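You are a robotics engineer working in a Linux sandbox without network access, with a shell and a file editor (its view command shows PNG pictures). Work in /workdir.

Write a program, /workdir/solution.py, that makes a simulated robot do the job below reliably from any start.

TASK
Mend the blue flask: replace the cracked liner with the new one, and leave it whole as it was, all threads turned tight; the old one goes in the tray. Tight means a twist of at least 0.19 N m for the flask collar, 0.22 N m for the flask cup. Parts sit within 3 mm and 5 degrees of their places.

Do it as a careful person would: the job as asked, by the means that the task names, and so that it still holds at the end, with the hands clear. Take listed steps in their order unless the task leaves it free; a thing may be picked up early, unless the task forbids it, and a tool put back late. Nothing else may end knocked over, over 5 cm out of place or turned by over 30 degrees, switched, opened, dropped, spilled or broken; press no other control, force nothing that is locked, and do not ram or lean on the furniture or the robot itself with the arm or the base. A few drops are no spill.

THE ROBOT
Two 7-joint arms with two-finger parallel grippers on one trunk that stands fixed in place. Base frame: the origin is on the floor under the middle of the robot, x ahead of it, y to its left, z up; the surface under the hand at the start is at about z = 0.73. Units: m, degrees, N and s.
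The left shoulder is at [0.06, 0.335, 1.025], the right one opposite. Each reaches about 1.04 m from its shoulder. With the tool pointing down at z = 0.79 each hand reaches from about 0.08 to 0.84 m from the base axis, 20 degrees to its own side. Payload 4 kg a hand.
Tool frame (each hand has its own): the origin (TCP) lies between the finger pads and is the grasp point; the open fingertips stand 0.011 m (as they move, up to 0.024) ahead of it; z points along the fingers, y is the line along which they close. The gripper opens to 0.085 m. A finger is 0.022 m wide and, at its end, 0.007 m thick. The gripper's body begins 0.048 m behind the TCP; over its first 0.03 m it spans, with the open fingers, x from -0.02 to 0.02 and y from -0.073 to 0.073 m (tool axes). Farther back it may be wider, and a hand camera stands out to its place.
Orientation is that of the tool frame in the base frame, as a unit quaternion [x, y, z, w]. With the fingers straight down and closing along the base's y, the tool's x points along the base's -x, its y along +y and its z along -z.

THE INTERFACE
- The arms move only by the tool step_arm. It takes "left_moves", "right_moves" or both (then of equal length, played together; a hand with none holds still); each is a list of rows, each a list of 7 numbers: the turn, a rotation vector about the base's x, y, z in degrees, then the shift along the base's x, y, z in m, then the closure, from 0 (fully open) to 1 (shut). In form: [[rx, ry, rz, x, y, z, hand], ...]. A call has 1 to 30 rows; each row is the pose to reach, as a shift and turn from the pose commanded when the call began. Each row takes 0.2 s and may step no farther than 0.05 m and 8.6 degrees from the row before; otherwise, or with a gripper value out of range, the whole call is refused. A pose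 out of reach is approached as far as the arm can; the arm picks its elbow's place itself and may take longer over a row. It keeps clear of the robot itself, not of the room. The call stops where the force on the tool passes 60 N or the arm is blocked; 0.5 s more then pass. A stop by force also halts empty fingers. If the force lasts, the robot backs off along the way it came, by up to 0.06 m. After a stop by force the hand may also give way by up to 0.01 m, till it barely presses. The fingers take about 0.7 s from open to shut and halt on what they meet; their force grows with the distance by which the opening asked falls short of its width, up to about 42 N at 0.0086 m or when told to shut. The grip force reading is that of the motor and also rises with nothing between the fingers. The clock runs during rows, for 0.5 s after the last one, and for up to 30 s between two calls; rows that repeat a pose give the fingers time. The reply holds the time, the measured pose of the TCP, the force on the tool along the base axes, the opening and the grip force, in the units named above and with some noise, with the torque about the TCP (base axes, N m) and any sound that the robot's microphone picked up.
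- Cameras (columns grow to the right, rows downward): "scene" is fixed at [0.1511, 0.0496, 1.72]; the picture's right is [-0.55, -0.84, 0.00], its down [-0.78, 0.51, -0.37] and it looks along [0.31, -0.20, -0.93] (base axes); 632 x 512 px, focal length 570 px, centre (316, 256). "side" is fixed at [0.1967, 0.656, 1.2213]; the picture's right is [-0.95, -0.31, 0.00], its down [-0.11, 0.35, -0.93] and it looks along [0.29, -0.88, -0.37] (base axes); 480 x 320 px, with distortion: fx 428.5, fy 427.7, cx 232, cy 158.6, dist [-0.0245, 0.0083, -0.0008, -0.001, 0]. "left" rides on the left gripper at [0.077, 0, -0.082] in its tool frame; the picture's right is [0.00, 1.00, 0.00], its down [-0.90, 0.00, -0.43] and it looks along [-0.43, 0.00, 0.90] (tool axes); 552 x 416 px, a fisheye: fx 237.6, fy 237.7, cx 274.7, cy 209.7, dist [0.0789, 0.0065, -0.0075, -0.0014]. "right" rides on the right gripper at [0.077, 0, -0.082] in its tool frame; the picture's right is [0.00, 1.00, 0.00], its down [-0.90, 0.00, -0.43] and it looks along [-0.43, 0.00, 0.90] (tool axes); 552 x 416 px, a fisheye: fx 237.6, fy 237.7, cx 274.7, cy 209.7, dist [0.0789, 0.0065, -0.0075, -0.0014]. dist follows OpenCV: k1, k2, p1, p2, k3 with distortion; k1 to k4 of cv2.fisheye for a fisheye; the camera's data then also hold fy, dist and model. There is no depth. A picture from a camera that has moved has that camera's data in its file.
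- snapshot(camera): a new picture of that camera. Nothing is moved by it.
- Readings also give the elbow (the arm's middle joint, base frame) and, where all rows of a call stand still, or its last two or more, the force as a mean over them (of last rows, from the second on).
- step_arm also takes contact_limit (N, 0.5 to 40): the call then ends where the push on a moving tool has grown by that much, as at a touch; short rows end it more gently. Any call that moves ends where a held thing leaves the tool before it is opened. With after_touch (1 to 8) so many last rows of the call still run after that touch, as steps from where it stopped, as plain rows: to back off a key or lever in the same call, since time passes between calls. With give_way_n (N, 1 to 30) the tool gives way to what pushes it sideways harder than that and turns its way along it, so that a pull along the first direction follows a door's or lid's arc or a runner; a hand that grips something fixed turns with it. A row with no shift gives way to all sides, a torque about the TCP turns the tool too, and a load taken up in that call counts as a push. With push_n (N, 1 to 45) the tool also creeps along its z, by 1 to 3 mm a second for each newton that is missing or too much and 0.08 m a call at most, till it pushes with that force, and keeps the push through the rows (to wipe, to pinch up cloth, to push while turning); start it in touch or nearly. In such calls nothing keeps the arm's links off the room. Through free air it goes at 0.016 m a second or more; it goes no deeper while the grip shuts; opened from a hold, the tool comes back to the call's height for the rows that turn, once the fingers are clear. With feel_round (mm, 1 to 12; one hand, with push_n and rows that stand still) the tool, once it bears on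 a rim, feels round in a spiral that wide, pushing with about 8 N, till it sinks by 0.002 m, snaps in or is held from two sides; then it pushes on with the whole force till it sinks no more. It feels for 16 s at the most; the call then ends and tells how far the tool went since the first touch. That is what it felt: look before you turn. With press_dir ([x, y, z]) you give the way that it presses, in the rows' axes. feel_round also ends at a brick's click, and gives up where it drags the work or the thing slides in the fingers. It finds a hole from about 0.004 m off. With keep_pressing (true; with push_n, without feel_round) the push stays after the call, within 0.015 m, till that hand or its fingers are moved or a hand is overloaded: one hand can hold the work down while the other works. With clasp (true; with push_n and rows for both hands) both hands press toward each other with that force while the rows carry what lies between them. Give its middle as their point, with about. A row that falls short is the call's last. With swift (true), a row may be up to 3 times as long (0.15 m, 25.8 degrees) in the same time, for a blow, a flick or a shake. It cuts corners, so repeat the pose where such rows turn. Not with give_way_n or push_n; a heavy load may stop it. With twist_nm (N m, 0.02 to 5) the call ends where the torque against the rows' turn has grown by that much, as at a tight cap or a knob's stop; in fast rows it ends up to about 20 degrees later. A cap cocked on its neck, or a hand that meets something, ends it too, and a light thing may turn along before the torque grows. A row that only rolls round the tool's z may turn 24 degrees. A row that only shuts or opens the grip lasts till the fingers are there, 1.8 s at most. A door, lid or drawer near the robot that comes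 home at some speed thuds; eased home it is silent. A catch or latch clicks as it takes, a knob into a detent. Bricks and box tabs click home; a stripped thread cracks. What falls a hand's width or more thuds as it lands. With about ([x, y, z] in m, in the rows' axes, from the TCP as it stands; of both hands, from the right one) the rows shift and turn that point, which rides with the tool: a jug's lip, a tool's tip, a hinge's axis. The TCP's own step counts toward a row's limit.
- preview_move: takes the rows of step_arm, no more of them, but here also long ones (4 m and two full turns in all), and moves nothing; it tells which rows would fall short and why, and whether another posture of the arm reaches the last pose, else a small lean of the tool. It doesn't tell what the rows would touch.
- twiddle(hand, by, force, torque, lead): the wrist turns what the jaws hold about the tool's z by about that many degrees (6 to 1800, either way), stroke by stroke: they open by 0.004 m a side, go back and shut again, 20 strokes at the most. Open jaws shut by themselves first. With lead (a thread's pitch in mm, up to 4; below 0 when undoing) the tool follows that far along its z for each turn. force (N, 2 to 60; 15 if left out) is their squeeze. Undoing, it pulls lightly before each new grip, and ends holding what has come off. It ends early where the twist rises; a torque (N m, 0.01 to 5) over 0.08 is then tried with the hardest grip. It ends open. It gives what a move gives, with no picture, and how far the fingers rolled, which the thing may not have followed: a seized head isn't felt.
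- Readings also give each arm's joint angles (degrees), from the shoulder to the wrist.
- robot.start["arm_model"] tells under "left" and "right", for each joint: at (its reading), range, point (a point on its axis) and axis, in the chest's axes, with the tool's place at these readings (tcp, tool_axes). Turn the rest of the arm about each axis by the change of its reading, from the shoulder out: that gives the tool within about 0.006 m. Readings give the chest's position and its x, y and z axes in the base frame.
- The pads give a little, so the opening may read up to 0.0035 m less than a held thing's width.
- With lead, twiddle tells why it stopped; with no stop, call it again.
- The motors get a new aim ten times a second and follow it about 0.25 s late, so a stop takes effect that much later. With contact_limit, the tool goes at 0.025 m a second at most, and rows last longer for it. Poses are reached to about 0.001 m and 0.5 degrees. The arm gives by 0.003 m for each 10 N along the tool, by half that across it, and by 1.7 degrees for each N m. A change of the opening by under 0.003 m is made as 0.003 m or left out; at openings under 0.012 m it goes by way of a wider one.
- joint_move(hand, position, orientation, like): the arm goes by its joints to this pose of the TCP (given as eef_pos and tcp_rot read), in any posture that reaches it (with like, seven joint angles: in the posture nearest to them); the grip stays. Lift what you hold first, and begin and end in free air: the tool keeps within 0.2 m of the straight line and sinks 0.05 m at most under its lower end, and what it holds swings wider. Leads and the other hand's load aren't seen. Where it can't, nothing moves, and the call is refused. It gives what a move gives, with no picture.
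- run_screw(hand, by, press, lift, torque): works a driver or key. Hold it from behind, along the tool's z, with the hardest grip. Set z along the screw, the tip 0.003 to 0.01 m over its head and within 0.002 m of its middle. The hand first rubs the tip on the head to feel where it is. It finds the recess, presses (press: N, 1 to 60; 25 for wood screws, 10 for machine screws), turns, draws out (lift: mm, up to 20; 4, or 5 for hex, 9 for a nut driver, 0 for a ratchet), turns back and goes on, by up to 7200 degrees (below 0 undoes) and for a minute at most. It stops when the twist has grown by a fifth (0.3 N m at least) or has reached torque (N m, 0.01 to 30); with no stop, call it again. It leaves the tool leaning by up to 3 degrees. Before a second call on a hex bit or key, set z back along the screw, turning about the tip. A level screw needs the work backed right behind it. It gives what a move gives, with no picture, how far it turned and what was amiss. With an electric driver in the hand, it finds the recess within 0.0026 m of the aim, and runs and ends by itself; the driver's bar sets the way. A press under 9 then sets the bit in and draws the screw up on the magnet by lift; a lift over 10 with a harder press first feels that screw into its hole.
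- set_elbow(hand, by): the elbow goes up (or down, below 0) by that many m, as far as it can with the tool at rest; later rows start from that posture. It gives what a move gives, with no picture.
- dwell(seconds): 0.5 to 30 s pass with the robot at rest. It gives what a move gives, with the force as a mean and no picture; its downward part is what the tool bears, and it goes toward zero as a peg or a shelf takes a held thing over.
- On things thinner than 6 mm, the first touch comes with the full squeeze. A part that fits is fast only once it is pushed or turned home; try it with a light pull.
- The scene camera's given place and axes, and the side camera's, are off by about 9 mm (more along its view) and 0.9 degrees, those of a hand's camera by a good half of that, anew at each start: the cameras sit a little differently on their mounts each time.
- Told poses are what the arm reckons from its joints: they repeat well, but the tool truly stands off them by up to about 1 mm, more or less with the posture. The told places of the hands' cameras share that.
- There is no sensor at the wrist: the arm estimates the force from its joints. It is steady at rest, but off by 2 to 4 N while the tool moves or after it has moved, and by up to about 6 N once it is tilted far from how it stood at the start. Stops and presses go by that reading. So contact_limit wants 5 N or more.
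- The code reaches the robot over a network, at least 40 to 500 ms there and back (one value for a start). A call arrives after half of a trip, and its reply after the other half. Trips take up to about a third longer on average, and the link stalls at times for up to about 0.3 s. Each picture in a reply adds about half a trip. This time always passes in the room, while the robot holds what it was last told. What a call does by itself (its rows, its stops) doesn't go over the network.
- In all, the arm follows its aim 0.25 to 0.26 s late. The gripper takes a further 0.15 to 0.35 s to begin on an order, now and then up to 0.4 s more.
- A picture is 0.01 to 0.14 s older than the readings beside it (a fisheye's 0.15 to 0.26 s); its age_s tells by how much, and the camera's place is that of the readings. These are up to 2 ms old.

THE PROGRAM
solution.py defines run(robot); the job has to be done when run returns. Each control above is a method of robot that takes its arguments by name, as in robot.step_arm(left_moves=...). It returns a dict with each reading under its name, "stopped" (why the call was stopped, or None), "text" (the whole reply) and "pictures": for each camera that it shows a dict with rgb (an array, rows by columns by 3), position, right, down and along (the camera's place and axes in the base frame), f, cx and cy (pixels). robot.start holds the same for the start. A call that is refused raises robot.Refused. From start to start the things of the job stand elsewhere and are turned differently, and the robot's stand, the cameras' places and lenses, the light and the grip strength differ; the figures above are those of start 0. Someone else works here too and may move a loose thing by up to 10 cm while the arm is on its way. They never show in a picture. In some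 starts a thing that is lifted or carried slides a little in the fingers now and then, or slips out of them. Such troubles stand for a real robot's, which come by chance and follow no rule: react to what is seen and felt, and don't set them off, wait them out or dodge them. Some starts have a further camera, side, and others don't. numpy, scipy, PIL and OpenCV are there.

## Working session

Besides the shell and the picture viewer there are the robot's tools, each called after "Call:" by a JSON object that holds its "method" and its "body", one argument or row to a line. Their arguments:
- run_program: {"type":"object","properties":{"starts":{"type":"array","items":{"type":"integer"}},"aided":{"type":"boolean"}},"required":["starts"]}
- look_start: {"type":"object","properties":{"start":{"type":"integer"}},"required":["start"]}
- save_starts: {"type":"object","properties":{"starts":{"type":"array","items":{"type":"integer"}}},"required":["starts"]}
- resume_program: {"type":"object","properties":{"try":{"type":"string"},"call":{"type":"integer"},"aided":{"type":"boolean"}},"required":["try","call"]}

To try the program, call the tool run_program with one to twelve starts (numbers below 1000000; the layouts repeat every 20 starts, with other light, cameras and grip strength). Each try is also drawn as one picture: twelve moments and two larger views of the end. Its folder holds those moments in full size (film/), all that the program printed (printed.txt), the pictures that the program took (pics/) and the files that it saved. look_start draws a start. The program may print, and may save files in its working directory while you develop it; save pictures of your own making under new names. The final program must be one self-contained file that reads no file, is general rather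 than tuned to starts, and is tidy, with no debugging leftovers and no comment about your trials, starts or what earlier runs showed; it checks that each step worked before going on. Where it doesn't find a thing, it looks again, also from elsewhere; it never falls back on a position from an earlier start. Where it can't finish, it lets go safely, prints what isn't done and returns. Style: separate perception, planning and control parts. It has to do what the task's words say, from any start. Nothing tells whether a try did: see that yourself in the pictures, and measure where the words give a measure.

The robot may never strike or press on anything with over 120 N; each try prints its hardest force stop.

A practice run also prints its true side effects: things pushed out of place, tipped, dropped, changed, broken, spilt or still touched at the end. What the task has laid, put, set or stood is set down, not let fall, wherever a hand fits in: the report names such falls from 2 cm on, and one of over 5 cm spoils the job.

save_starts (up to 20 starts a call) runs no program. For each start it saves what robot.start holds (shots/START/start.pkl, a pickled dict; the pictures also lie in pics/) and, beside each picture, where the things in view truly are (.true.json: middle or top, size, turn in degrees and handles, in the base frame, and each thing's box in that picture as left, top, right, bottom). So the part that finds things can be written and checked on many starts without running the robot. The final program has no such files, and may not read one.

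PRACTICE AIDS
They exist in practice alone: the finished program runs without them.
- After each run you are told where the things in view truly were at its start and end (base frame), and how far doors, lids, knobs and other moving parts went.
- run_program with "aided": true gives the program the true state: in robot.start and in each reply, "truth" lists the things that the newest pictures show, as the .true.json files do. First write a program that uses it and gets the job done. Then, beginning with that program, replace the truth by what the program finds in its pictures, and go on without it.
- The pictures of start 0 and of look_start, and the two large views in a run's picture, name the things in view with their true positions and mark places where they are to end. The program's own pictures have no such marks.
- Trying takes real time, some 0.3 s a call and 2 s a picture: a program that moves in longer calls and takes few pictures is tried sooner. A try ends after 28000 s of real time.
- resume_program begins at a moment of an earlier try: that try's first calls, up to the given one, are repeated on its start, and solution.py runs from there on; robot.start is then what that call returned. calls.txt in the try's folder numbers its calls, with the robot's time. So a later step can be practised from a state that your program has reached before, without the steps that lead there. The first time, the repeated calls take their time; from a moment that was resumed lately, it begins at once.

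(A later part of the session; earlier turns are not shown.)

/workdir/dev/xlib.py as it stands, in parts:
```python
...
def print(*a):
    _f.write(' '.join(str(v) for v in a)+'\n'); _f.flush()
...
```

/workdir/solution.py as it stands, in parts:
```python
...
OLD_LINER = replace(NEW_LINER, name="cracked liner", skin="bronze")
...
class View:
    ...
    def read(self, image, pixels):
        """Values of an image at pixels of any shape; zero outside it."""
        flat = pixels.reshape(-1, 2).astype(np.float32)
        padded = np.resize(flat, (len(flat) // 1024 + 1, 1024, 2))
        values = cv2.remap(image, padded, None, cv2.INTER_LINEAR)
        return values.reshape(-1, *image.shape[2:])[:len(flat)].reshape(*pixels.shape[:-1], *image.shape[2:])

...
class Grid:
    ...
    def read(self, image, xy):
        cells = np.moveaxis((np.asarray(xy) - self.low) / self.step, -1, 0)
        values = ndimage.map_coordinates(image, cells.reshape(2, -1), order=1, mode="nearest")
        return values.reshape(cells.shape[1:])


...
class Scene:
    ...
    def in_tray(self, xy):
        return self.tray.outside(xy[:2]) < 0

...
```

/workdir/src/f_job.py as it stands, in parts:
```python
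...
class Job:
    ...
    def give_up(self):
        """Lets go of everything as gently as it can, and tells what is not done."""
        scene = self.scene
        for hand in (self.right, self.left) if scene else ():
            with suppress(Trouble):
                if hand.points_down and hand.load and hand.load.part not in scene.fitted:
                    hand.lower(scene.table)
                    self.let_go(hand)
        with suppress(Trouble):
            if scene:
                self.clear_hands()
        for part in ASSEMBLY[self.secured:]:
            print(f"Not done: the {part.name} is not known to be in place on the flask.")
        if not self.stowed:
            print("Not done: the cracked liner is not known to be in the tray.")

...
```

```bash
cd /workdir && python - <<'E'
import json
for l in open('/workdir/runs/049_start4305/calls.jsonl'):
    c=json.loads(l)
    if c['call']=='say' or not 128<=c['n']<=186: continue
    r=c['reply']
    t=[x for x in r['text'].split('\n') if not x.startswith(('left_','right_','time','chest'))]
    if 'right_eef_pos' in r and c['call']=='step_arm' and c['n']<160: print(c['n'],c['stack'][-4:-2],r['time_s'],r['right_eef_pos'],r['right_wrist_force'],t)
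E
python dev/show.py 049_start4305 18 20 | grep scene | cut -c1-200
```

```text
128 ['follow', 'go'] 275.1 [0.3, 0.1999, 0.9902] [0.4, -1.1, -0.3] ["right joints allow a turn about the tool's z of: [200.0, -180.0]"]
130 ['follow', 'go'] 278.1 [0.2991, 0.1996, 0.975] [0.0, -0.2, 0.6] ["right joints allow a turn about the tool's z of: [150.0, -210.0]"]
131 ['follow', 'go'] 279.3 [0.2991, 0.1976, 0.9593] [0.0, -1.0, -0.1] ["right joints allow a turn about the tool's z of: [110.0, -220.0]"]
133 ['follow', 'go'] 281.7 [0.2983, 0.1979, 0.9432] [0.3, -0.5, -0.5] ["right joints allow a turn about the tool's z of: [110.0, -220.0]"]
134 ['follow', 'go'] 283.0 [0.2984, 0.1965, 0.9277] [-1.4, -1.3, 1.1] ["right joints allow a turn about the tool's z of: [100.0, -230.0]"]
136 ['follow', 'go'] 285.4 [0.2975, 0.1958, 0.912] [0.4, -1.7, -0.2] ["right joints allow a turn about the tool's z of: [120.0, -240.0]"]
137 ['follow', 'go'] 286.7 [0.2973, 0.1949, 0.8958] [0.8, -1.8, 0.8] ["right joints allow a turn about the tool's z of: [200.0, -250.0]"]
138 ['follow', 'go'] 288.0 [0.2974, 0.1944, 0.8794] [0.1, -2.2, -0.3] ["right joints allow a turn about the tool's z of: [260.0, -250.0]"]
139 ['follow', 'go'] 289.2 [0.2952, 0.1938, 0.8638] [1.1, -2.2, -0.7] ["right joints allow a turn about the tool's z of: [300.0, -190.0]"]
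140 ['follow', 'go'] 290.4 [0.297, 0.1934, 0.8482] [-0.3, -2.5, 0.6] ["right joints allow a turn about the tool's z of: [310.0, -150.0]"]
141 ['follow', 'go'] 291.7 [0.2968, 0.1929, 0.8316] [-0.4, -2.7, 0.7] ["right joints allow a turn about the tool's z of: [300.0, -130.0]"]
142 ['follow', 'go'] 292.9 [0.2961, 0.192, 0.8157] [-0.1, -2.0, -0.3] ["right joints allow a turn about the tool's z of: [290.0, -110.0]"]
143 ['follow', 'go'] 294.1 [0.2958, 0.1916, 0.7989] [0.3, -2.6, 0.6] ["right joints allow a turn about the tool's z of: [290.0, -110.0]"]
144 ['_tipping_carry', 'set_gap'] 295.5 [0.2959, 0.192, 0.7988] [-0.5, -2.9, 0.0] ["right joints allow a turn about the tool's z of: [290.0, -110.0]"]
146 ['follow', 'go'] 300.6 [0.2956, 0.1923, 0.7989] [0.0, -3.1, 1.3] ["right joints allow a turn about the tool's z of: [290.0, -110.0]"]
147 ['follow', 'go'] 301.8 [0.2955, 0.1925, 0.8159] [1.2, -2.4, 0.1] ["right joints allow a turn about the tool's z of: [290.0, -110.0]"]
148 ['follow', 'go'] 303.1 [0.2959, 0.1928, 0.8312] [0.6, -3.4, 0.1] ["right joints allow a turn about the tool's z of: [300.0, -130.0]"]
149 ['follow', 'go'] 304.3 [0.2966, 0.1933, 0.8481] [0.0, -2.6, -0.3] ["right joints allow a turn about the tool's z of: [310.0, -150.0]"]
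150 ['follow', 'go'] 305.5 [0.2962, 0.1942, 0.8637] [1.2, -2.9, -0.4] ["right joints allow a turn about the tool's z of: [300.0, -190.0]"]
151 ['follow', 'go'] 306.8 [0.2978, 0.1943, 0.8806] [0.0, -1.9, 0.2] ["right joints allow a turn about the tool's z of: [290.0, -250.0]"]
152 ['follow', 'go'] 308.2 [0.2967, 0.1954, 0.8961] [-0.1, -1.9, 0.7] ["right joints allow a turn about the tool's z of: [190.0, -250.0]"]
153 ['follow', 'go'] 309.5 [0.2974, 0.1956, 0.9114] [0.3, -1.2, -0.7] ["right joints allow a turn about the tool's z of: [100.0, -240.0]"]
155 ['follow', 'go'] 312.0 [0.2979, 0.1965, 0.9277] [-0.3, -1.0, 0.2] ["right joints allow a turn about the tool's z of: [120.0, -230.0]"]
156 ['follow', 'go'] 313.2 [0.2988, 0.1981, 0.9436] [0.2, -1.6, 0.8] ["right joints allow a turn about the tool's z of: [130.0, -220.0]"]
157 ['follow', 'go'] 314.4 [0.299, 0.1979, 0.9591] [-0.1, -0.7, -0.2] ["right joints allow a turn about the tool's z of: [150.0, -220.0]"]
158 ['follow', 'go'] 315.6 [0.3, 0.2001, 0.975] [-1.2, -0.7, 1.7] ["right joints allow a turn about the tool's z of: [200.0, -210.0]"]
159 ['follow', 'go'] 316.7 [0.3001, 0.1998, 0.9898] [1.2, -0.8, -0.7] ["right joints allow a turn about the tool's z of: [200.0, -190.0]"]
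18 29s scene ['cracked liner', 'collar', 'stopper', 'cup'] [0.4529 0.1326] {'new liner': array([0.3293, 0.0963])} {}
```

```bash
cd /workdir && python - <<'E'
def sub(f,a,b,n=1):
    s=open(f).read(); assert s.count(a)==n,(f,a,s.count(a)); open(f,'w').write(s.replace(a,b))
sub('src/f_job.py','''        if not self.stowed:
            print("Not done''','''        if not (self.stowed or scene and OLD_LINER in scene.loose and scene.in_tray(scene.loose[OLD_LINER].xy)):
            print("Not done''')
E
cat dev/final.py; python dev/final.py; cp solution.py tmp/final_v5.py; cp -r src tmp/src_v10; wc -l solution.py; grep -n "say\|TEST\|open(" solution.py | head
```

```text
# final.py: solution.py from src without the development logging
import glob,re,ast,builtins
s=''.join(open(p).read() for p in sorted(glob.glob('/workdir/src/*.py')))
s=s.replace('def say(*a):\n    pass\n\n\n','')
s=''.join(l for l in s.splitlines(True) if not re.match(r'\s*say\(',l) and l.strip()!='self.heights = heights')
assert 'say(' not in s
open('/workdir/solution.py','w').write(s)
for i,l in enumerate(s.splitlines(),1):
    if len(l)>120 or l!=l.rstrip(): print('LONG',i,len(l),l.strip()[:70])
tree=ast.parse(s)
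loads={n.id for n in ast.walk(tree) if isinstance(n,ast.Name) and isinstance(n.ctx,ast.Load)}|{n.attr for n in ast.walk(tree) if isinstance(n,ast.Attribute) and isinstance(n.ctx,ast.Load)}
for n in ast.walk(tree):
    if isinstance(n,(ast.FunctionDef,ast.ClassDef)) and n.name not in loads and not n.name.startswith('__') and n.name!='run': print('UNUSED def',n.name)
    if isinstance(n,(ast.Import,ast.ImportFrom)):
        for a in n.names:
            if (a.asname or a.name) not in loads: print('UNUSED import',a.name)
    if isinstance(n,ast.Attribute) and isinstance(n.ctx,ast.Store) and n.attr not in loads: print('UNUSED attr',n.attr)
    if isinstance(n,ast.FunctionDef):
        L={m.id for m in ast.walk(n) if isinstance(m,ast.Name) and isinstance(m.ctx,ast.Load)}
        S={m.id for m in ast.walk(n) if isinstance(m,ast.Name) and isinstance(m.ctx,ast.Store)}|{a.arg for a in n.args.args}
        for v in S-L-{'_','self'}: print('UNUSED var',n.name,v)
for n in tree.body:
    if isinstance(n,ast.Assign):
        for m in ast.walk(n):
            if isinstance(m,ast.Name) and isinstance(m.ctx,ast.Store) and m.id not in loads: print('UNUSED const',m.id)
print(len(s.splitlines()),'lines')
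2135 lines
2135 solution.py
```

Call:
{"method": "run_program", "body": {
  "starts": [5000,5001,5002,5003,5004,5005,5006,5007,5008,5009,5010,5011]
}}

```text
start 5000: the program ran to its end; ended at 668 s after 350 calls; force stops 0; side effects: none; picture: runs/050_start5000/film.png
truly, at the start (base frame, m): flask casing middle [0.593, -0.05, 0.805], turned -63.0 degrees; new liner middle [0.469, 0.128, 0.817], turned -103.0 degrees; flask cup middle [0.593, -0.05, 0.896], turned -63.0 degrees; tray top [0.515, -0.29, 0.734], turned -90.0 degrees; tray middle [0.515, -0.29, 0.745], turned -90.0 degrees
truly, at the end (base frame, m): flask casing middle [0.592, -0.049, 0.805], turned -64.0 degrees; new liner middle [0.592, -0.049, 0.825], turned 137.0 degrees; flask cup middle [0.592, -0.049, 0.896], turned 24.0 degrees; cracked liner middle [0.518, -0.292, 0.821], turned 6.0 degrees; tray top [0.515, -0.29, 0.734], turned -90.0 degrees; lemon box middle [0.565, 0.305, 0.739], turned -4.0 degrees; tray middle [0.515, -0.29, 0.745], turned -90.0 degrees; leaflet middle [0.787, -0.216, 0.863], turned -88.0 degrees; lime box middle [0.585, 0.385, 0.739], turned 3.0 degrees
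truly, parts that move: teal mailer right inner wall turns from 90 (shut) to 0 (open) degrees: -0 at the start, -0 to -0 on the way, -0 at the end; teal mailer right wall top turns from 90 (shut) to 0 (open) degrees: -0 at the start, -0 to -0 on the way, -0 at the end; teal mailer right outer wall turns from 90 (shut) to 0 (open) degrees: -0 at the start, -0 to -0 on the way, -0 at the end; teal mailer right front ear turns from 90 (shut) to 0 (open) degrees: -0 at the start, -0 to -0 on the way, -0 at the end; teal mailer right back ear turns from 90 (shut) to 0 (open) degrees: 0 at the start, 0 to 0 on the way, 0 at the end; teal mailer right lid wing turns from 90 (shut) to 0 (open) degrees: 0 at the start, 0 to 0 on the way, 0 at the end
Done: the flask is mended and the cracked liner is in the tray.

start 5001: the program ran to its end; ended at 595 s after 328 calls; force stops 0; side effects: none; picture: runs/050_start5001/film.png
truly, at the start (base frame, m): flask casing middle [0.311, 0.143, 0.805], turned -142.0 degrees; new liner middle [0.428, 0.115, 0.817], turned -56.0 degrees; flask cup middle [0.311, 0.143, 0.896], turned -142.0 degrees; tray top [0.464, -0.04, 0.734], turned 83.0 degrees; tray middle [0.464, -0.04, 0.745], turned 83.0 degrees; lemon box middle [0.465, 0.405, 0.739], turned -4.0 degrees; lime box middle [0.485, 0.485, 0.739], turned 3.0 degrees; teal mailer right inner wall middle [0.345, 0.508, 0.731], turned to -0.0 degrees (shut 90.0, open 0.0); leaflet middle [0.717, -0.093, 0.863], turned -93.0 degrees; teal mailer right wall top middle [0.345, 0.535, 0.731], turned to -0.0 degrees (shut 90.0, open 0.0); teal mailer right back ear middle [0.417, 0.569, 0.731], turned to 0.0 degrees (shut 90.0, open 0.0); teal mailer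 right outer wall middle [0.345, 0.562, 0.731], turned to -0.0 degrees (shut 90.0, open 0.0); teal mailer right lid wing middle [0.493, 0.577, 0.731], turned to 0.0 degrees (shut 90.0, open 0.0)
truly, at the end (base frame, m): flask casing middle [0.311, 0.143, 0.805], turned -145.0 degrees; new liner middle [0.312, 0.143, 0.825], turned -160.0 degrees; flask cup middle [0.311, 0.143, 0.896], turned -54.0 degrees; cracked liner middle [0.464, -0.039, 0.821], turned -78.0 degrees; tray top [0.464, -0.04, 0.734], turned 83.0 degrees; lemon box middle [0.465, 0.405, 0.739], turned -4.0 degrees; teal mailer right inner wall middle [0.345, 0.508, 0.731], turned to -0.0 degrees (shut 90.0, open 0.0); teal mailer right wall top middle [0.345, 0.535, 0.731], turned to -0.0 degrees (shut 90.0, open 0.0); lime box middle [0.485, 0.485, 0.739], turned 3.0 degrees; teal mailer right outer wall middle [0.345, 0.562, 0.731], turned to -0.0 degrees (shut 90.0, open 0.0); teal mailer right front ear middle [0.272, 0.569, 0.731], turned to -0.0 degrees (shut 90.0, open 0.0); teal mailer right back ear middle [0.417, 0.569, 0.731], turned to 0.0 degrees (shut 90.0, open 0.0); tray middle [0.464, -0.04, 0.745], turned 83.0 degrees
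truly, parts that move: teal mailer right inner wall turns from 90 (shut) to 0 (open) degrees: -0 at the start, -0 to -0 on the way, -0 at the end; teal mailer right wall top turns from 90 (shut) to 0 (open) degrees: -0 at the start, -0 to -0 on the way, -0 at the end; teal mailer right back ear turns from 90 (shut) to 0 (open) degrees: 0 at the start, 0 to 0 on the way, 0 at the end; teal mailer right outer wall turns from 90 (shut) to 0 (open) degrees: -0 at the start, -0 to -0 on the way, -0 at the end; teal mailer right lid wing turns from 90 (shut) to 0 (open) degrees: 0 at the start, 0 to 0 on the way, 0 at the end; teal mailer right front ear turns from 90 (shut) to 0 (open) degrees: -0 at the start, -0 to -0 on the way, -0 at the end; teal mailer front wall turns from 90 (shut) to 0 (open) degrees: 0 at the start, 0 to 0 on the way, 0 at the end; teal mailer back wall turns from 90 (shut) to 0 (open) degrees: -0 at the start, -0 to -0 on the way, -0 at the end
Done: the flask is mended and the cracked liner is in the tray.

start 5002: the program ran to its end; ended at 724 s after 403 calls; force stops 0; side effects: none; picture: runs/050_start5002/film.png
truly, at the start (base frame, m): flask casing middle [0.514, 0.096, 0.805], turned -117.0 degrees; new liner middle [0.464, 0.196, 0.817], turned -163.0 degrees; flask cup middle [0.514, 0.096, 0.896], turned -117.0 degrees; tray top [0.415, -0.19, 0.734], turned -90.0 degrees; lemon box middle [0.465, 0.405, 0.739], turned -4.0 degrees; tray middle [0.415, -0.19, 0.745], turned -90.0 degrees; leaflet middle [0.75, 0.125, 0.863], turned -96.0 degrees
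truly, at the end (base frame, m): flask casing middle [0.514, 0.099, 0.805], turned -116.0 degrees; new liner middle [0.514, 0.099, 0.825], turned 41.0 degrees; flask cup middle [0.514, 0.099, 0.896], turned -178.0 degrees; cracked liner middle [0.44, -0.184, 0.821], turned 36.0 degrees; tray top [0.415, -0.19, 0.734], turned -90.0 degrees; lemon box middle [0.465, 0.405, 0.739], turned -4.0 degrees; leaflet middle [0.75, 0.125, 0.863], turned -96.0 degrees; tray middle [0.415, -0.19, 0.745], turned -90.0 degrees; lime box middle [0.485, 0.485, 0.739], turned 3.0 degrees; teal mailer right inner wall middle [0.345, 0.508, 0.731], turned to -0.0 degrees (shut 90.0, open 0.0); teal mailer right wall top middle [0.345, 0.535, 0.731], turned to -0.0 degrees (shut 90.0, open 0.0); teal mailer right back ear middle [0.417, 0.569, 0.731], turned to 0.0 degrees (shut 90.0, open 0.0); teal mailer right lid wing middle [0.493, 0.577, 0.731], turned to 0.0 degrees (shut 90.0, open 0.0)
truly, parts that move: teal mailer right inner wall turns from 90 (shut) to 0 (open) degrees: -0 at the start, -0 to -0 on the way, -0 at the end; teal mailer right wall top turns from 90 (shut) to 0 (open) degrees: -0 at the start, -0 to -0 on the way, -0 at the end; teal mailer right back ear turns from 90 (shut) to 0 (open) degrees: 0 at the start, 0 to 0 on the way, 0 at the end; teal mailer right lid wing turns from 90 (shut) to 0 (open) degrees: 0 at the start, 0 to 0 on the way, 0 at the end; teal mailer right outer wall turns from 90 (shut) to 0 (open) degrees: -0 at the start, -0 to -0 on the way, -0 at the end; teal mailer right front ear turns from 90 (shut) to 0 (open) degrees: -0 at the start, -0 to -0 on the way, -0 at the end
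Trouble: the cup has slipped out of the right hand.
Done: the flask is mended and the cracked liner is in the tray.

start 5003: the program ran to its end; ended at 723 s after 401 calls; force stops 0; side effects: none; picture: runs/050_start5003/film.png
truly, at the start (base frame, m): flask casing middle [0.468, -0.076, 0.805], turned -37.0 degrees; new liner middle [0.589, -0.082, 0.817], turned -54.0 degrees; flask cup middle [0.468, -0.076, 0.896], turned -37.0 degrees; tray top [0.465, -0.29, 0.734], turned -90.0 degrees; tray middle [0.465, -0.29, 0.745], turned -90.0 degrees; lemon box middle [0.515, 0.305, 0.739], turned -4.0 degrees; leaflet middle [0.755, 0.014, 0.863], turned -88.0 degrees
truly, at the end (base frame, m): flask casing middle [0.469, -0.075, 0.805], turned -39.0 degrees; new liner middle [0.469, -0.075, 0.825], turned -120.0 degrees; flask cup middle [0.469, -0.075, 0.896], turned 156.0 degrees; cracked liner middle [0.468, -0.293, 0.821], turned 33.0 degrees; leaflet middle [0.755, 0.014, 0.863], turned -88.0 degrees; lemon box middle [0.515, 0.305, 0.739], turned -4.0 degrees; tray middle [0.465, -0.29, 0.745], turned -90.0 degrees; lime box middle [0.535, 0.385, 0.739], turned 3.0 degrees
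truly, parts that move: teal mailer right inner wall turns from 90 (shut) to 0 (open) degrees: -0 at the start, -0 to -0 on the way, -0 at the end; teal mailer right wall top turns from 90 (shut) to 0 (open) degrees: -0 at the start, -0 to -0 on the way, -0 at the end; teal mailer right outer wall turns from 90 (shut) to 0 (open) degrees: -0 at the start, -0 to -0 on the way, -0 at the end; teal mailer right back ear turns from 90 (shut) to 0 (open) degrees: 0 at the start, 0 to 0 on the way, 0 at the end; teal mailer right front ear turns from 90 (shut) to 0 (open) degrees: -0 at the start, -0 to -0 on the way, -0 at the end; teal mailer right lid wing turns from 90 (shut) to 0 (open) degrees: 0 at the start, 0 to 0 on the way, 0 at the end
Trouble: the stopper cannot be gripped where it stands.
Done: the flask is mended and the cracked liner is in the tray.

start 5004: the program ran to its end; ended at 701 s after 348 calls; force stops 0; side effects: none; picture: runs/050_start5004/film.png
truly, at the start (base frame, m): flask casing middle [0.604, 0.167, 0.805], turned -80.0 degrees; new liner middle [0.696, 0.273, 0.817], turned -92.0 degrees; flask cup middle [0.604, 0.167, 0.896], turned -80.0 degrees; tray top [0.477, -0.038, 0.734], turned -168.0 degrees; lemon box middle [0.565, 0.405, 0.739], turned -4.0 degrees; tray middle [0.477, -0.038, 0.745], turned -168.0 degrees; teal mailer right inner wall middle [0.445, 0.508, 0.731], turned to -0.0 degrees (shut 90.0, open 0.0); teal mailer right wall top middle [0.445, 0.535, 0.731], turned to -0.0 degrees (shut 90.0, open 0.0); lime box middle [0.585, 0.485, 0.739], turned 3.0 degrees; teal mailer right outer wall middle [0.445, 0.562, 0.731], turned to -0.0 degrees (shut 90.0, open 0.0); teal mailer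 right front ear middle [0.372, 0.569, 0.731], turned to -0.0 degrees (shut 90.0, open 0.0); teal mailer right back ear middle [0.517, 0.569, 0.731], turned to 0.0 degrees (shut 90.0, open 0.0)
truly, at the end (base frame, m): flask casing middle [0.604, 0.165, 0.805], turned -88.0 degrees; new liner middle [0.605, 0.166, 0.825], turned 148.0 degrees; flask cup middle [0.604, 0.165, 0.896], turned 6.0 degrees; cracked liner middle [0.475, -0.037, 0.821], turned -8.0 degrees; tray top [0.477, -0.038, 0.734], turned -168.0 degrees; lemon box middle [0.565, 0.405, 0.739], turned -4.0 degrees; lime box middle [0.585, 0.485, 0.739], turned 3.0 degrees; teal mailer right inner wall middle [0.445, 0.508, 0.731], turned to -0.0 degrees (shut 90.0, open 0.0); teal mailer right wall top middle [0.445, 0.535, 0.731], turned to -0.0 degrees (shut 90.0, open 0.0); teal mailer right back ear middle [0.517, 0.569, 0.731], turned to 0.0 degrees (shut 90.0, open 0.0); teal mailer right lid wing middle [0.593, 0.577, 0.731], turned to 0.0 degrees (shut 90.0, open 0.0); teal mailer right outer wall middle [0.445, 0.562, 0.731], turned to -0.0 degrees (shut 90.0, open 0.0); tray middle [0.477, -0.038, 0.745], turned -168.0 degrees; teal mailer right front ear middle [0.372, 0.569, 0.731], turned to -0.0 degrees (shut 90.0, open 0.0)
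truly, parts that move: teal mailer right inner wall turns from 90 (shut) to 0 (open) degrees: -0 at the start, -0 to -0 on the way, -0 at the end; teal mailer right wall top turns from 90 (shut) to 0 (open) degrees: -0 at the start, -0 to -0 on the way, -0 at the end; teal mailer right outer wall turns from 90 (shut) to 0 (open) degrees: -0 at the start, -0 to -0 on the way, -0 at the end; teal mailer right front ear turns from 90 (shut) to 0 (open) degrees: -0 at the start, -0 to -0 on the way, -0 at the end; teal mailer right back ear turns from 90 (shut) to 0 (open) degrees: 0 at the start, 0 to 0 on the way, 0 at the end; teal mailer right lid wing turns from 90 (shut) to 0 (open) degrees: 0 at the start, 0 to 0 on the way, 0 at the end; teal mailer tuck flap turns from 90 (shut) to 0 (open) degrees: -0 at the start, -0 to -0 on the way, -0 at the end; teal mailer lid turns from 90 (shut) to 0 (open) degrees: -0 at the start, -0 to -0 on the way, -0 at the end
Done: the flask is mended and the cracked liner is in the tray.

start 5005: the program ran to its end; ended at 638 s after 352 calls; force stops 0; side effects: none; picture: runs/050_start5005/film.png
truly, at the start (base frame, m): flask casing middle [0.453, 0.132, 0.805], turned -162.0 degrees; new liner middle [0.33, 0.096, 0.817], turned -113.0 degrees; flask cup middle [0.453, 0.132, 0.896], turned -162.0 degrees; tray top [0.415, -0.19, 0.734], turned -90.0 degrees; lemon box middle [0.465, 0.405, 0.739], turned -4.0 degrees; lime box middle [0.485, 0.485, 0.739], turned 3.0 degrees; teal mailer right inner wall middle [0.345, 0.508, 0.731], turned to -0.0 degrees (shut 90.0, open 0.0); teal mailer right wall top middle [0.345, 0.535, 0.731], turned to -0.0 degrees (shut 90.0, open 0.0); teal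 mailer right back ear middle [0.417, 0.569, 0.731], turned to 0.0 degrees (shut 90.0, open 0.0); teal mailer right outer wall middle [0.345, 0.562, 0.731], turned to -0.0 degrees (shut 90.0, open 0.0); leaflet middle [0.672, 0.068, 0.863], turned -96.0 degrees; teal mailer right lid wing middle [0.493, 0.577, 0.731], turned to 0.0 degrees (shut 90.0, open 0.0); tray middle [0.415, -0.19, 0.745], turned -90.0 degrees
truly, at the end (base frame, m): flask casing middle [0.454, 0.131, 0.805], turned -166.0 degrees; new liner middle [0.454, 0.131, 0.825], turned 122.0 degrees; flask cup middle [0.454, 0.131, 0.896], turned -84.0 degrees; cracked liner middle [0.416, -0.192, 0.821], turned 6.0 degrees; tray top [0.415, -0.19, 0.734], turned -90.0 degrees; lemon box middle [0.465, 0.405, 0.739], turned -4.0 degrees; leaflet middle [0.672, 0.068, 0.863], turned -96.0 degrees; lime box middle [0.485, 0.485, 0.739], turned 3.0 degrees; tray middle [0.415, -0.19, 0.745], turned -90.0 degrees; teal mailer right inner wall middle [0.345, 0.508, 0.731], turned to -0.0 degrees (shut 90.0, open 0.0); teal mailer right wall top middle [0.345, 0.535, 0.731], turned to -0.0 degrees (shut 90.0, open 0.0); teal mailer right outer wall middle [0.345, 0.562, 0.731], turned to -0.0 degrees (shut 90.0, open 0.0); teal mailer right front ear middle [0.273, 0.569, 0.731], turned to -0.0 degrees (shut 90.0, open 0.0)
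truly, parts that move: teal mailer right inner wall turns from 90 (shut) to 0 (open) degrees: -0 at the start, -0 to -0 on the way, -0 at the end; teal mailer right wall top turns from 90 (shut) to 0 (open) degrees: -0 at the start, -0 to -0 on the way, -0 at the end; teal mailer right back ear turns from 90 (shut) to 0 (open) degrees: 0 at the start, 0 to 0 on the way, 0 at the end; teal mailer right outer wall turns from 90 (shut) to 0 (open) degrees: -0 at the start, -0 to -0 on the way, -0 at the end; teal mailer right lid wing turns from 90 (shut) to 0 (open) degrees: 0 at the start, 0 to 0 on the way, 0 at the end; teal mailer right front ear turns from 90 (shut) to 0 (open) degrees: -0 at the start, -0 to -0 on the way, -0 at the end
Done: the flask is mended and the cracked liner is in the tray.

start 5006: the program ran to its end; ended at 716 s after 364 calls; force stops 0; side effects: none; picture: runs/050_start5006/film.png
truly, at the start (base frame, m): flask casing middle [0.438, 0.033, 0.805], turned -127.0 degrees; new liner middle [0.569, 0.217, 0.817], turned -35.0 degrees; flask cup middle [0.438, 0.033, 0.896], turned -127.0 degrees; tray top [0.565, -0.24, 0.734], turned -90.0 degrees; tray middle [0.565, -0.24, 0.745], turned -90.0 degrees
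truly, at the end (base frame, m): flask casing middle [0.438, 0.033, 0.805], turned -134.0 degrees; new liner middle [0.439, 0.033, 0.825], turned -42.0 degrees; flask cup middle [0.438, 0.033, 0.896], turned -26.0 degrees; cracked liner middle [0.566, -0.243, 0.821], turned -72.0 degrees; lemon box middle [0.615, 0.355, 0.739], turned -4.0 degrees; tray middle [0.565, -0.24, 0.745], turned -90.0 degrees; teal mailer right inner wall middle [0.495, 0.458, 0.731], turned to -0.0 degrees (shut 90.0, open 0.0); teal mailer right wall top middle [0.495, 0.485, 0.731], turned to -0.0 degrees (shut 90.0, open 0.0); lime box middle [0.635, 0.435, 0.739], turned 3.0 degrees
truly, parts that move: teal mailer right inner wall turns from 90 (shut) to 0 (open) degrees: -0 at the start, -0 to -0 on the way, -0 at the end; teal mailer right wall top turns from 90 (shut) to 0 (open) degrees: -0 at the start, -0 to -0 on the way, -0 at the end; teal mailer right outer wall turns from 90 (shut) to 0 (open) degrees: -0 at the start, -0 to -0 on the way, -0 at the end; teal mailer right back ear turns from 90 (shut) to 0 (open) degrees: 0 at the start, 0 to 0 on the way, 0 at the end; teal mailer right front ear turns from 90 (shut) to 0 (open) degrees: -0 at the start, -0 to -0 on the way, -0 at the end; teal mailer right lid wing turns from 90 (shut) to 0 (open) degrees: 0 at the start, 0 to 0 on the way, 0 at the end; teal mailer back wall turns from 90 (shut) to 0 (open) degrees: -0 at the start, -0 to -0 on the way, -0 at the end
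Done: the flask is mended and the cracked liner is in the tray.

start 5007: the program ran to its end; ended at 685 s after 339 calls; force stops 0; side effects: none; picture: runs/050_start5007/film.png
truly, at the start (base frame, m): flask casing middle [0.494, 0.02, 0.805], turned -12.0 degrees; new liner middle [0.4, 0.175, 0.817], turned -158.0 degrees; flask cup middle [0.494, 0.02, 0.896], turned -12.0 degrees; tray top [0.415, -0.19, 0.734], turned -90.0 degrees
truly, at the end (base frame, m): flask casing middle [0.494, 0.022, 0.805], turned -9.0 degrees; new liner middle [0.494, 0.022, 0.825], turned 120.0 degrees; flask cup middle [0.494, 0.022, 0.896], turned 78.0 degrees; cracked liner middle [0.416, -0.192, 0.821], turned 161.0 degrees; leaflet middle [0.716, 0.073, 0.863], turned -91.0 degrees; tray middle [0.415, -0.19, 0.745], turned -90.0 degrees; lemon box middle [0.465, 0.405, 0.739], turned -4.0 degrees; lime box middle [0.485, 0.485, 0.739], turned 3.0 degrees
truly, parts that move: teal mailer right inner wall turns from 90 (shut) to 0 (open) degrees: -0 at the start, -0 to -0 on the way, -0 at the end; teal mailer right wall top turns from 90 (shut) to 0 (open) degrees: -0 at the start, -0 to -0 on the way, -0 at the end; teal mailer right outer wall turns from 90 (shut) to 0 (open) degrees: -0 at the start, -0 to -0 on the way, -0 at the end; teal mailer right back ear turns from 90 (shut) to 0 (open) degrees: 0 at the start, 0 to 0 on the way, 0 at the end
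Done: the flask is mended and the cracked liner is in the tray.

start 5008: the program ran to its end; ended at 639 s after 331 calls; force stops 0; side effects: none; picture: runs/050_start5008/film.png
truly, at the start (base frame, m): flask casing middle [0.36, 0.012, 0.805], turned -123.0 degrees; new liner middle [0.416, 0.187, 0.817], turned 169.0 degrees; flask cup middle [0.36, 0.012, 0.896], turned -123.0 degrees; tray top [0.415, -0.19, 0.734], turned -90.0 degrees; tray middle [0.415, -0.19, 0.745], turned -90.0 degrees; lemon box middle [0.465, 0.405, 0.739], turned -4.0 degrees; leaflet middle [0.739, -0.095, 0.863], turned -83.0 degrees; lime box middle [0.485, 0.485, 0.739], turned 3.0 degrees
truly, at the end (base frame, m): flask casing middle [0.36, 0.013, 0.805], turned -120.0 degrees; new liner middle [0.36, 0.013, 0.825], turned 86.0 degrees; flask cup middle [0.36, 0.013, 0.896], turned -36.0 degrees; cracked liner middle [0.417, -0.192, 0.821], turned -55.0 degrees; tray top [0.415, -0.19, 0.734], turned -90.0 degrees; tray middle [0.415, -0.19, 0.745], turned -90.0 degrees; lemon box middle [0.465, 0.405, 0.739], turned -4.0 degrees; lime box middle [0.485, 0.485, 0.739], turned 3.0 degrees; leaflet middle [0.739, -0.095, 0.863], turned -83.0 degrees
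truly, parts that move: teal mailer right inner wall turns from 90 (shut) to 0 (open) degrees: -0 at the start, -0 to -0 on the way, -0 at the end; teal mailer right wall top turns from 90 (shut) to 0 (open) degrees: -0 at the start, -0 to -0 on the way, -0 at the end; teal mailer right outer wall turns from 90 (shut) to 0 (open) degrees: -0 at the start, -0 to -0 on the way, -0 at the end; teal mailer right back ear turns from 90 (shut) to 0 (open) degrees: 0 at the start, 0 to 0 on the way, 0 at the end; teal mailer right lid wing turns from 90 (shut) to 0 (open) degrees: 0 at the start, 0 to 0 on the way, 0 at the end; teal mailer right front ear turns from 90 (shut) to 0 (open) degrees: -0 at the start, -0 to -0 on the way, -0 at the end
Done: the flask is mended and the cracked liner is in the tray.

start 5009: the program ran to its end; ended at 739 s after 347 calls; force stops 0; side effects: none; picture: runs/050_start5009/film.png
truly, at the start (base frame, m): flask casing middle [0.416, 0.104, 0.805], turned -72.0 degrees; new liner middle [0.551, 0.118, 0.817], turned -117.0 degrees; flask cup middle [0.416, 0.104, 0.896], turned -72.0 degrees; tray top [0.515, -0.19, 0.734], turned -90.0 degrees; tray middle [0.515, -0.19, 0.745], turned -90.0 degrees
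truly, at the end (base frame, m): flask casing middle [0.415, 0.105, 0.805], turned -73.0 degrees; new liner middle [0.415, 0.104, 0.825], turned -116.0 degrees; flask cup middle [0.415, 0.105, 0.896], turned 14.0 degrees; cracked liner middle [0.516, -0.189, 0.821], turned -15.0 degrees; lemon box middle [0.565, 0.405, 0.739], turned -4.0 degrees; tray middle [0.515, -0.19, 0.745], turned -90.0 degrees; teal mailer right inner wall middle [0.445, 0.508, 0.731], turned to -0.0 degrees (shut 90.0, open 0.0); teal mailer right wall top middle [0.445, 0.535, 0.731], turned to -0.0 degrees (shut 90.0, open 0.0); lime box middle [0.585, 0.485, 0.739], turned 3.0 degrees; teal mailer right outer wall middle [0.445, 0.562, 0.731], turned to -0.0 degrees (shut 90.0, open 0.0); teal mailer right front ear middle [0.373, 0.569, 0.731], turned to -0.0 degrees (shut 90.0, open 0.0)
truly, parts that move: teal mailer right inner wall turns from 90 (shut) to 0 (open) degrees: -0 at the start, -0 to -0 on the way, -0 at the end; teal mailer right wall top turns from 90 (shut) to 0 (open) degrees: -0 at the start, -0 to -0 on the way, -0 at the end; teal mailer right outer wall turns from 90 (shut) to 0 (open) degrees: -0 at the start, -0 to -0 on the way, -0 at the end; teal mailer right front ear turns from 90 (shut) to 0 (open) degrees: -0 at the start, -0 to -0 on the way, -0 at the end
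Done: the flask is mended and the cracked liner is in the tray.

start 5010: the program ran to its end; ended at 752 s after 338 calls; force stops 0; side effects: none; picture: runs/050_start5010/film.png
truly, at the start (base frame, m): flask casing middle [0.385, 0.064, 0.805], turned -71.0 degrees; new liner middle [0.482, 0.164, 0.817], turned -47.0 degrees; flask cup middle [0.385, 0.064, 0.896], turned -71.0 degrees; tray top [0.468, -0.137, 0.734], turned -27.0 degrees; lemon box middle [0.465, 0.305, 0.739], turned -4.0 degrees; lime box middle [0.485, 0.385, 0.739], turned 3.0 degrees; teal mailer right inner wall middle [0.345, 0.408, 0.731], turned to -0.0 degrees (shut 90.0, open 0.0); teal mailer right wall top middle [0.345, 0.435, 0.731], turned to -0.0 degrees (shut 90.0, open 0.0); tray middle [0.468, -0.137, 0.745], turned -27.0 degrees; teal mailer right outer wall middle [0.345, 0.462, 0.731], turned to -0.0 degrees (shut 90.0, open 0.0); teal mailer right back ear middle [0.417, 0.469, 0.731], turned to 0.0 degrees (shut 90.0, open 0.0)
truly, at the end (base frame, m): flask casing middle [0.384, 0.065, 0.805], turned -76.0 degrees; new liner middle [0.384, 0.065, 0.825], turned 168.0 degrees; flask cup middle [0.384, 0.065, 0.896], turned 15.0 degrees; cracked liner middle [0.469, -0.137, 0.821], turned -8.0 degrees; lemon box middle [0.465, 0.305, 0.739], turned -4.0 degrees; lime box middle [0.485, 0.385, 0.739], turned 3.0 degrees; teal mailer right inner wall middle [0.345, 0.408, 0.731], turned to -0.0 degrees (shut 90.0, open 0.0); teal mailer right wall top middle [0.345, 0.435, 0.731], turned to -0.0 degrees (shut 90.0, open 0.0); teal mailer right outer wall middle [0.345, 0.462, 0.731], turned to -0.0 degrees (shut 90.0, open 0.0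); tray middle [0.468, -0.137, 0.745], turned -27.0 degrees; teal mailer right back ear middle [0.417, 0.469, 0.731], turned to 0.0 degrees (shut 90.0, open 0.0); teal mailer right front ear middle [0.273, 0.469, 0.731], turned to -0.0 degrees (shut 90.0, open 0.0); teal mailer right lid wing middle [0.493, 0.477, 0.731], turned to 0.0 degrees (shut 90.0, open 0.0)
truly, parts that move: teal mailer right inner wall turns from 90 (shut) to 0 (open) degrees: -0 at the start, -0 to -0 on the way, -0 at the end; teal mailer right wall top turns from 90 (shut) to 0 (open) degrees: -0 at the start, -0 to -0 on the way, -0 at the end; teal mailer right outer wall turns from 90 (shut) to 0 (open) degrees: -0 at the start, -0 to -0 on the way, -0 at the end; teal mailer right back ear turns from 90 (shut) to 0 (open) degrees: 0 at the start, 0 to 0 on the way, 0 at the end; teal mailer right lid wing turns from 90 (shut) to 0 (open) degrees: 0 at the start, 0 to 0 on the way, 0 at the end; teal mailer right front ear turns from 90 (shut) to 0 (open) degrees: -0 at the start, -0 to -0 on the way, -0 at the end; teal mailer lid turns from 90 (shut) to 0 (open) degrees: -0 at the start, -0 to -0 on the way, -0 at the end; teal mailer back wall turns from 90 (shut) to 0 (open) degrees: -0 at the start, -0 to -0 on the way, -0 at the end
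Done: the flask is mended and the cracked liner is in the tray.

start 5011: the program ran to its end; ended at 665 s after 396 calls; force stops 0; side effects: none; picture: runs/050_start5011/film.png
truly, at the start (base frame, m): flask casing middle [0.618, 0.045, 0.805], turned -73.0 degrees; new liner middle [0.496, 0.075, 0.817], turned 47.0 degrees; flask cup middle [0.618, 0.045, 0.896], turned -73.0 degrees; tray top [0.515, -0.19, 0.734], turned -90.0 degrees; tray middle [0.515, -0.19, 0.745], turned -90.0 degrees
truly, at the end (base frame, m): flask casing middle [0.619, 0.049, 0.805], turned -81.0 degrees; new liner middle [0.619, 0.05, 0.825], turned -85.0 degrees; flask cup middle [0.619, 0.049, 0.896], turned 11.0 degrees; cracked liner middle [0.518, -0.19, 0.821], turned 7.0 degrees; tray top [0.515, -0.19, 0.734], turned -90.0 degrees; leaflet middle [0.847, 0.014, 0.863], turned -95.0 degrees; lemon box middle [0.565, 0.405, 0.739], turned -4.0 degrees; tray middle [0.515, -0.19, 0.745], turned -90.0 degrees; lime box middle [0.585, 0.485, 0.739], turned 3.0 degrees
truly, parts that move: teal mailer right inner wall turns from 90 (shut) to 0 (open) degrees: -0 at the start, -0 to -0 on the way, -0 at the end; teal mailer right wall top turns from 90 (shut) to 0 (open) degrees: -0 at the start, -0 to -0 on the way, -0 at the end; teal mailer right outer wall turns from 90 (shut) to 0 (open) degrees: -0 at the start, -0 to -0 on the way, -0 at the end; teal mailer right front ear turns from 90 (shut) to 0 (open) degrees: -0 at the start, -0 to -0 on the way, -0 at the end
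Done: the flask is mended and the cracked liner is in the tray.
```

```bash
cd /workdir; cmp solution.py tmp/final_v5.py && echo same; cat dev/mont.py; python dev/mont.py 050; ls runs/050_start5002/film; grep -n -i "stop\|thud\|left the tool" runs/050_start5002/calls.txt | grep -v "changed by as much\|twist" | head -20 | cut -c1-220
```

```text
same
# mont.py PREFIX: the left camera just before the cup goes on, and after it is tight
import sys,cv2,glob,numpy as np,json
tiles=[]
for d in sorted(glob.glob('runs/'+sys.argv[1]+'*')):
    f=sorted(glob.glob(d+'/pics/*left.png'),key=lambda x:int(x.split('/')[-1].split('_')[0]))
    def dark(x):
        im=cv2.imread(x).astype(float).mean(2); return im[135:190,250:300].mean()/np.percentile(im[:300,120:430],90)
    k=max(i for i,x in enumerate(f) if dark(x)<0.45 and json.load(open(x[:-3]+'json'))['position'][2]<0.92)
    t=np.hstack([cv2.imread(x)[0:330,175:375] for x in (f[k],f[k+1])])
    tiles.append(cv2.putText(cv2.resize(t,None,fx=.8,fy=.8,interpolation=cv2.INTER_AREA),d.split('start')[-1],(4,20),0,.7,(0,255,0),2))
tiles+= [0*tiles[0]]*(-len(tiles)%4)
cv2.imwrite('tmp/m.png',np.vstack([np.hstack(tiles[i:i+4]) for i in range(0,len(tiles),4)]))
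00_0s.png
01_24s.png
02_70s.png
03_95s.png
04_125s.png
05_159s.png
06_236s.png
07_294s.png
08_373s.png
09_464s.png
10_638s.png
11_724s.png
```

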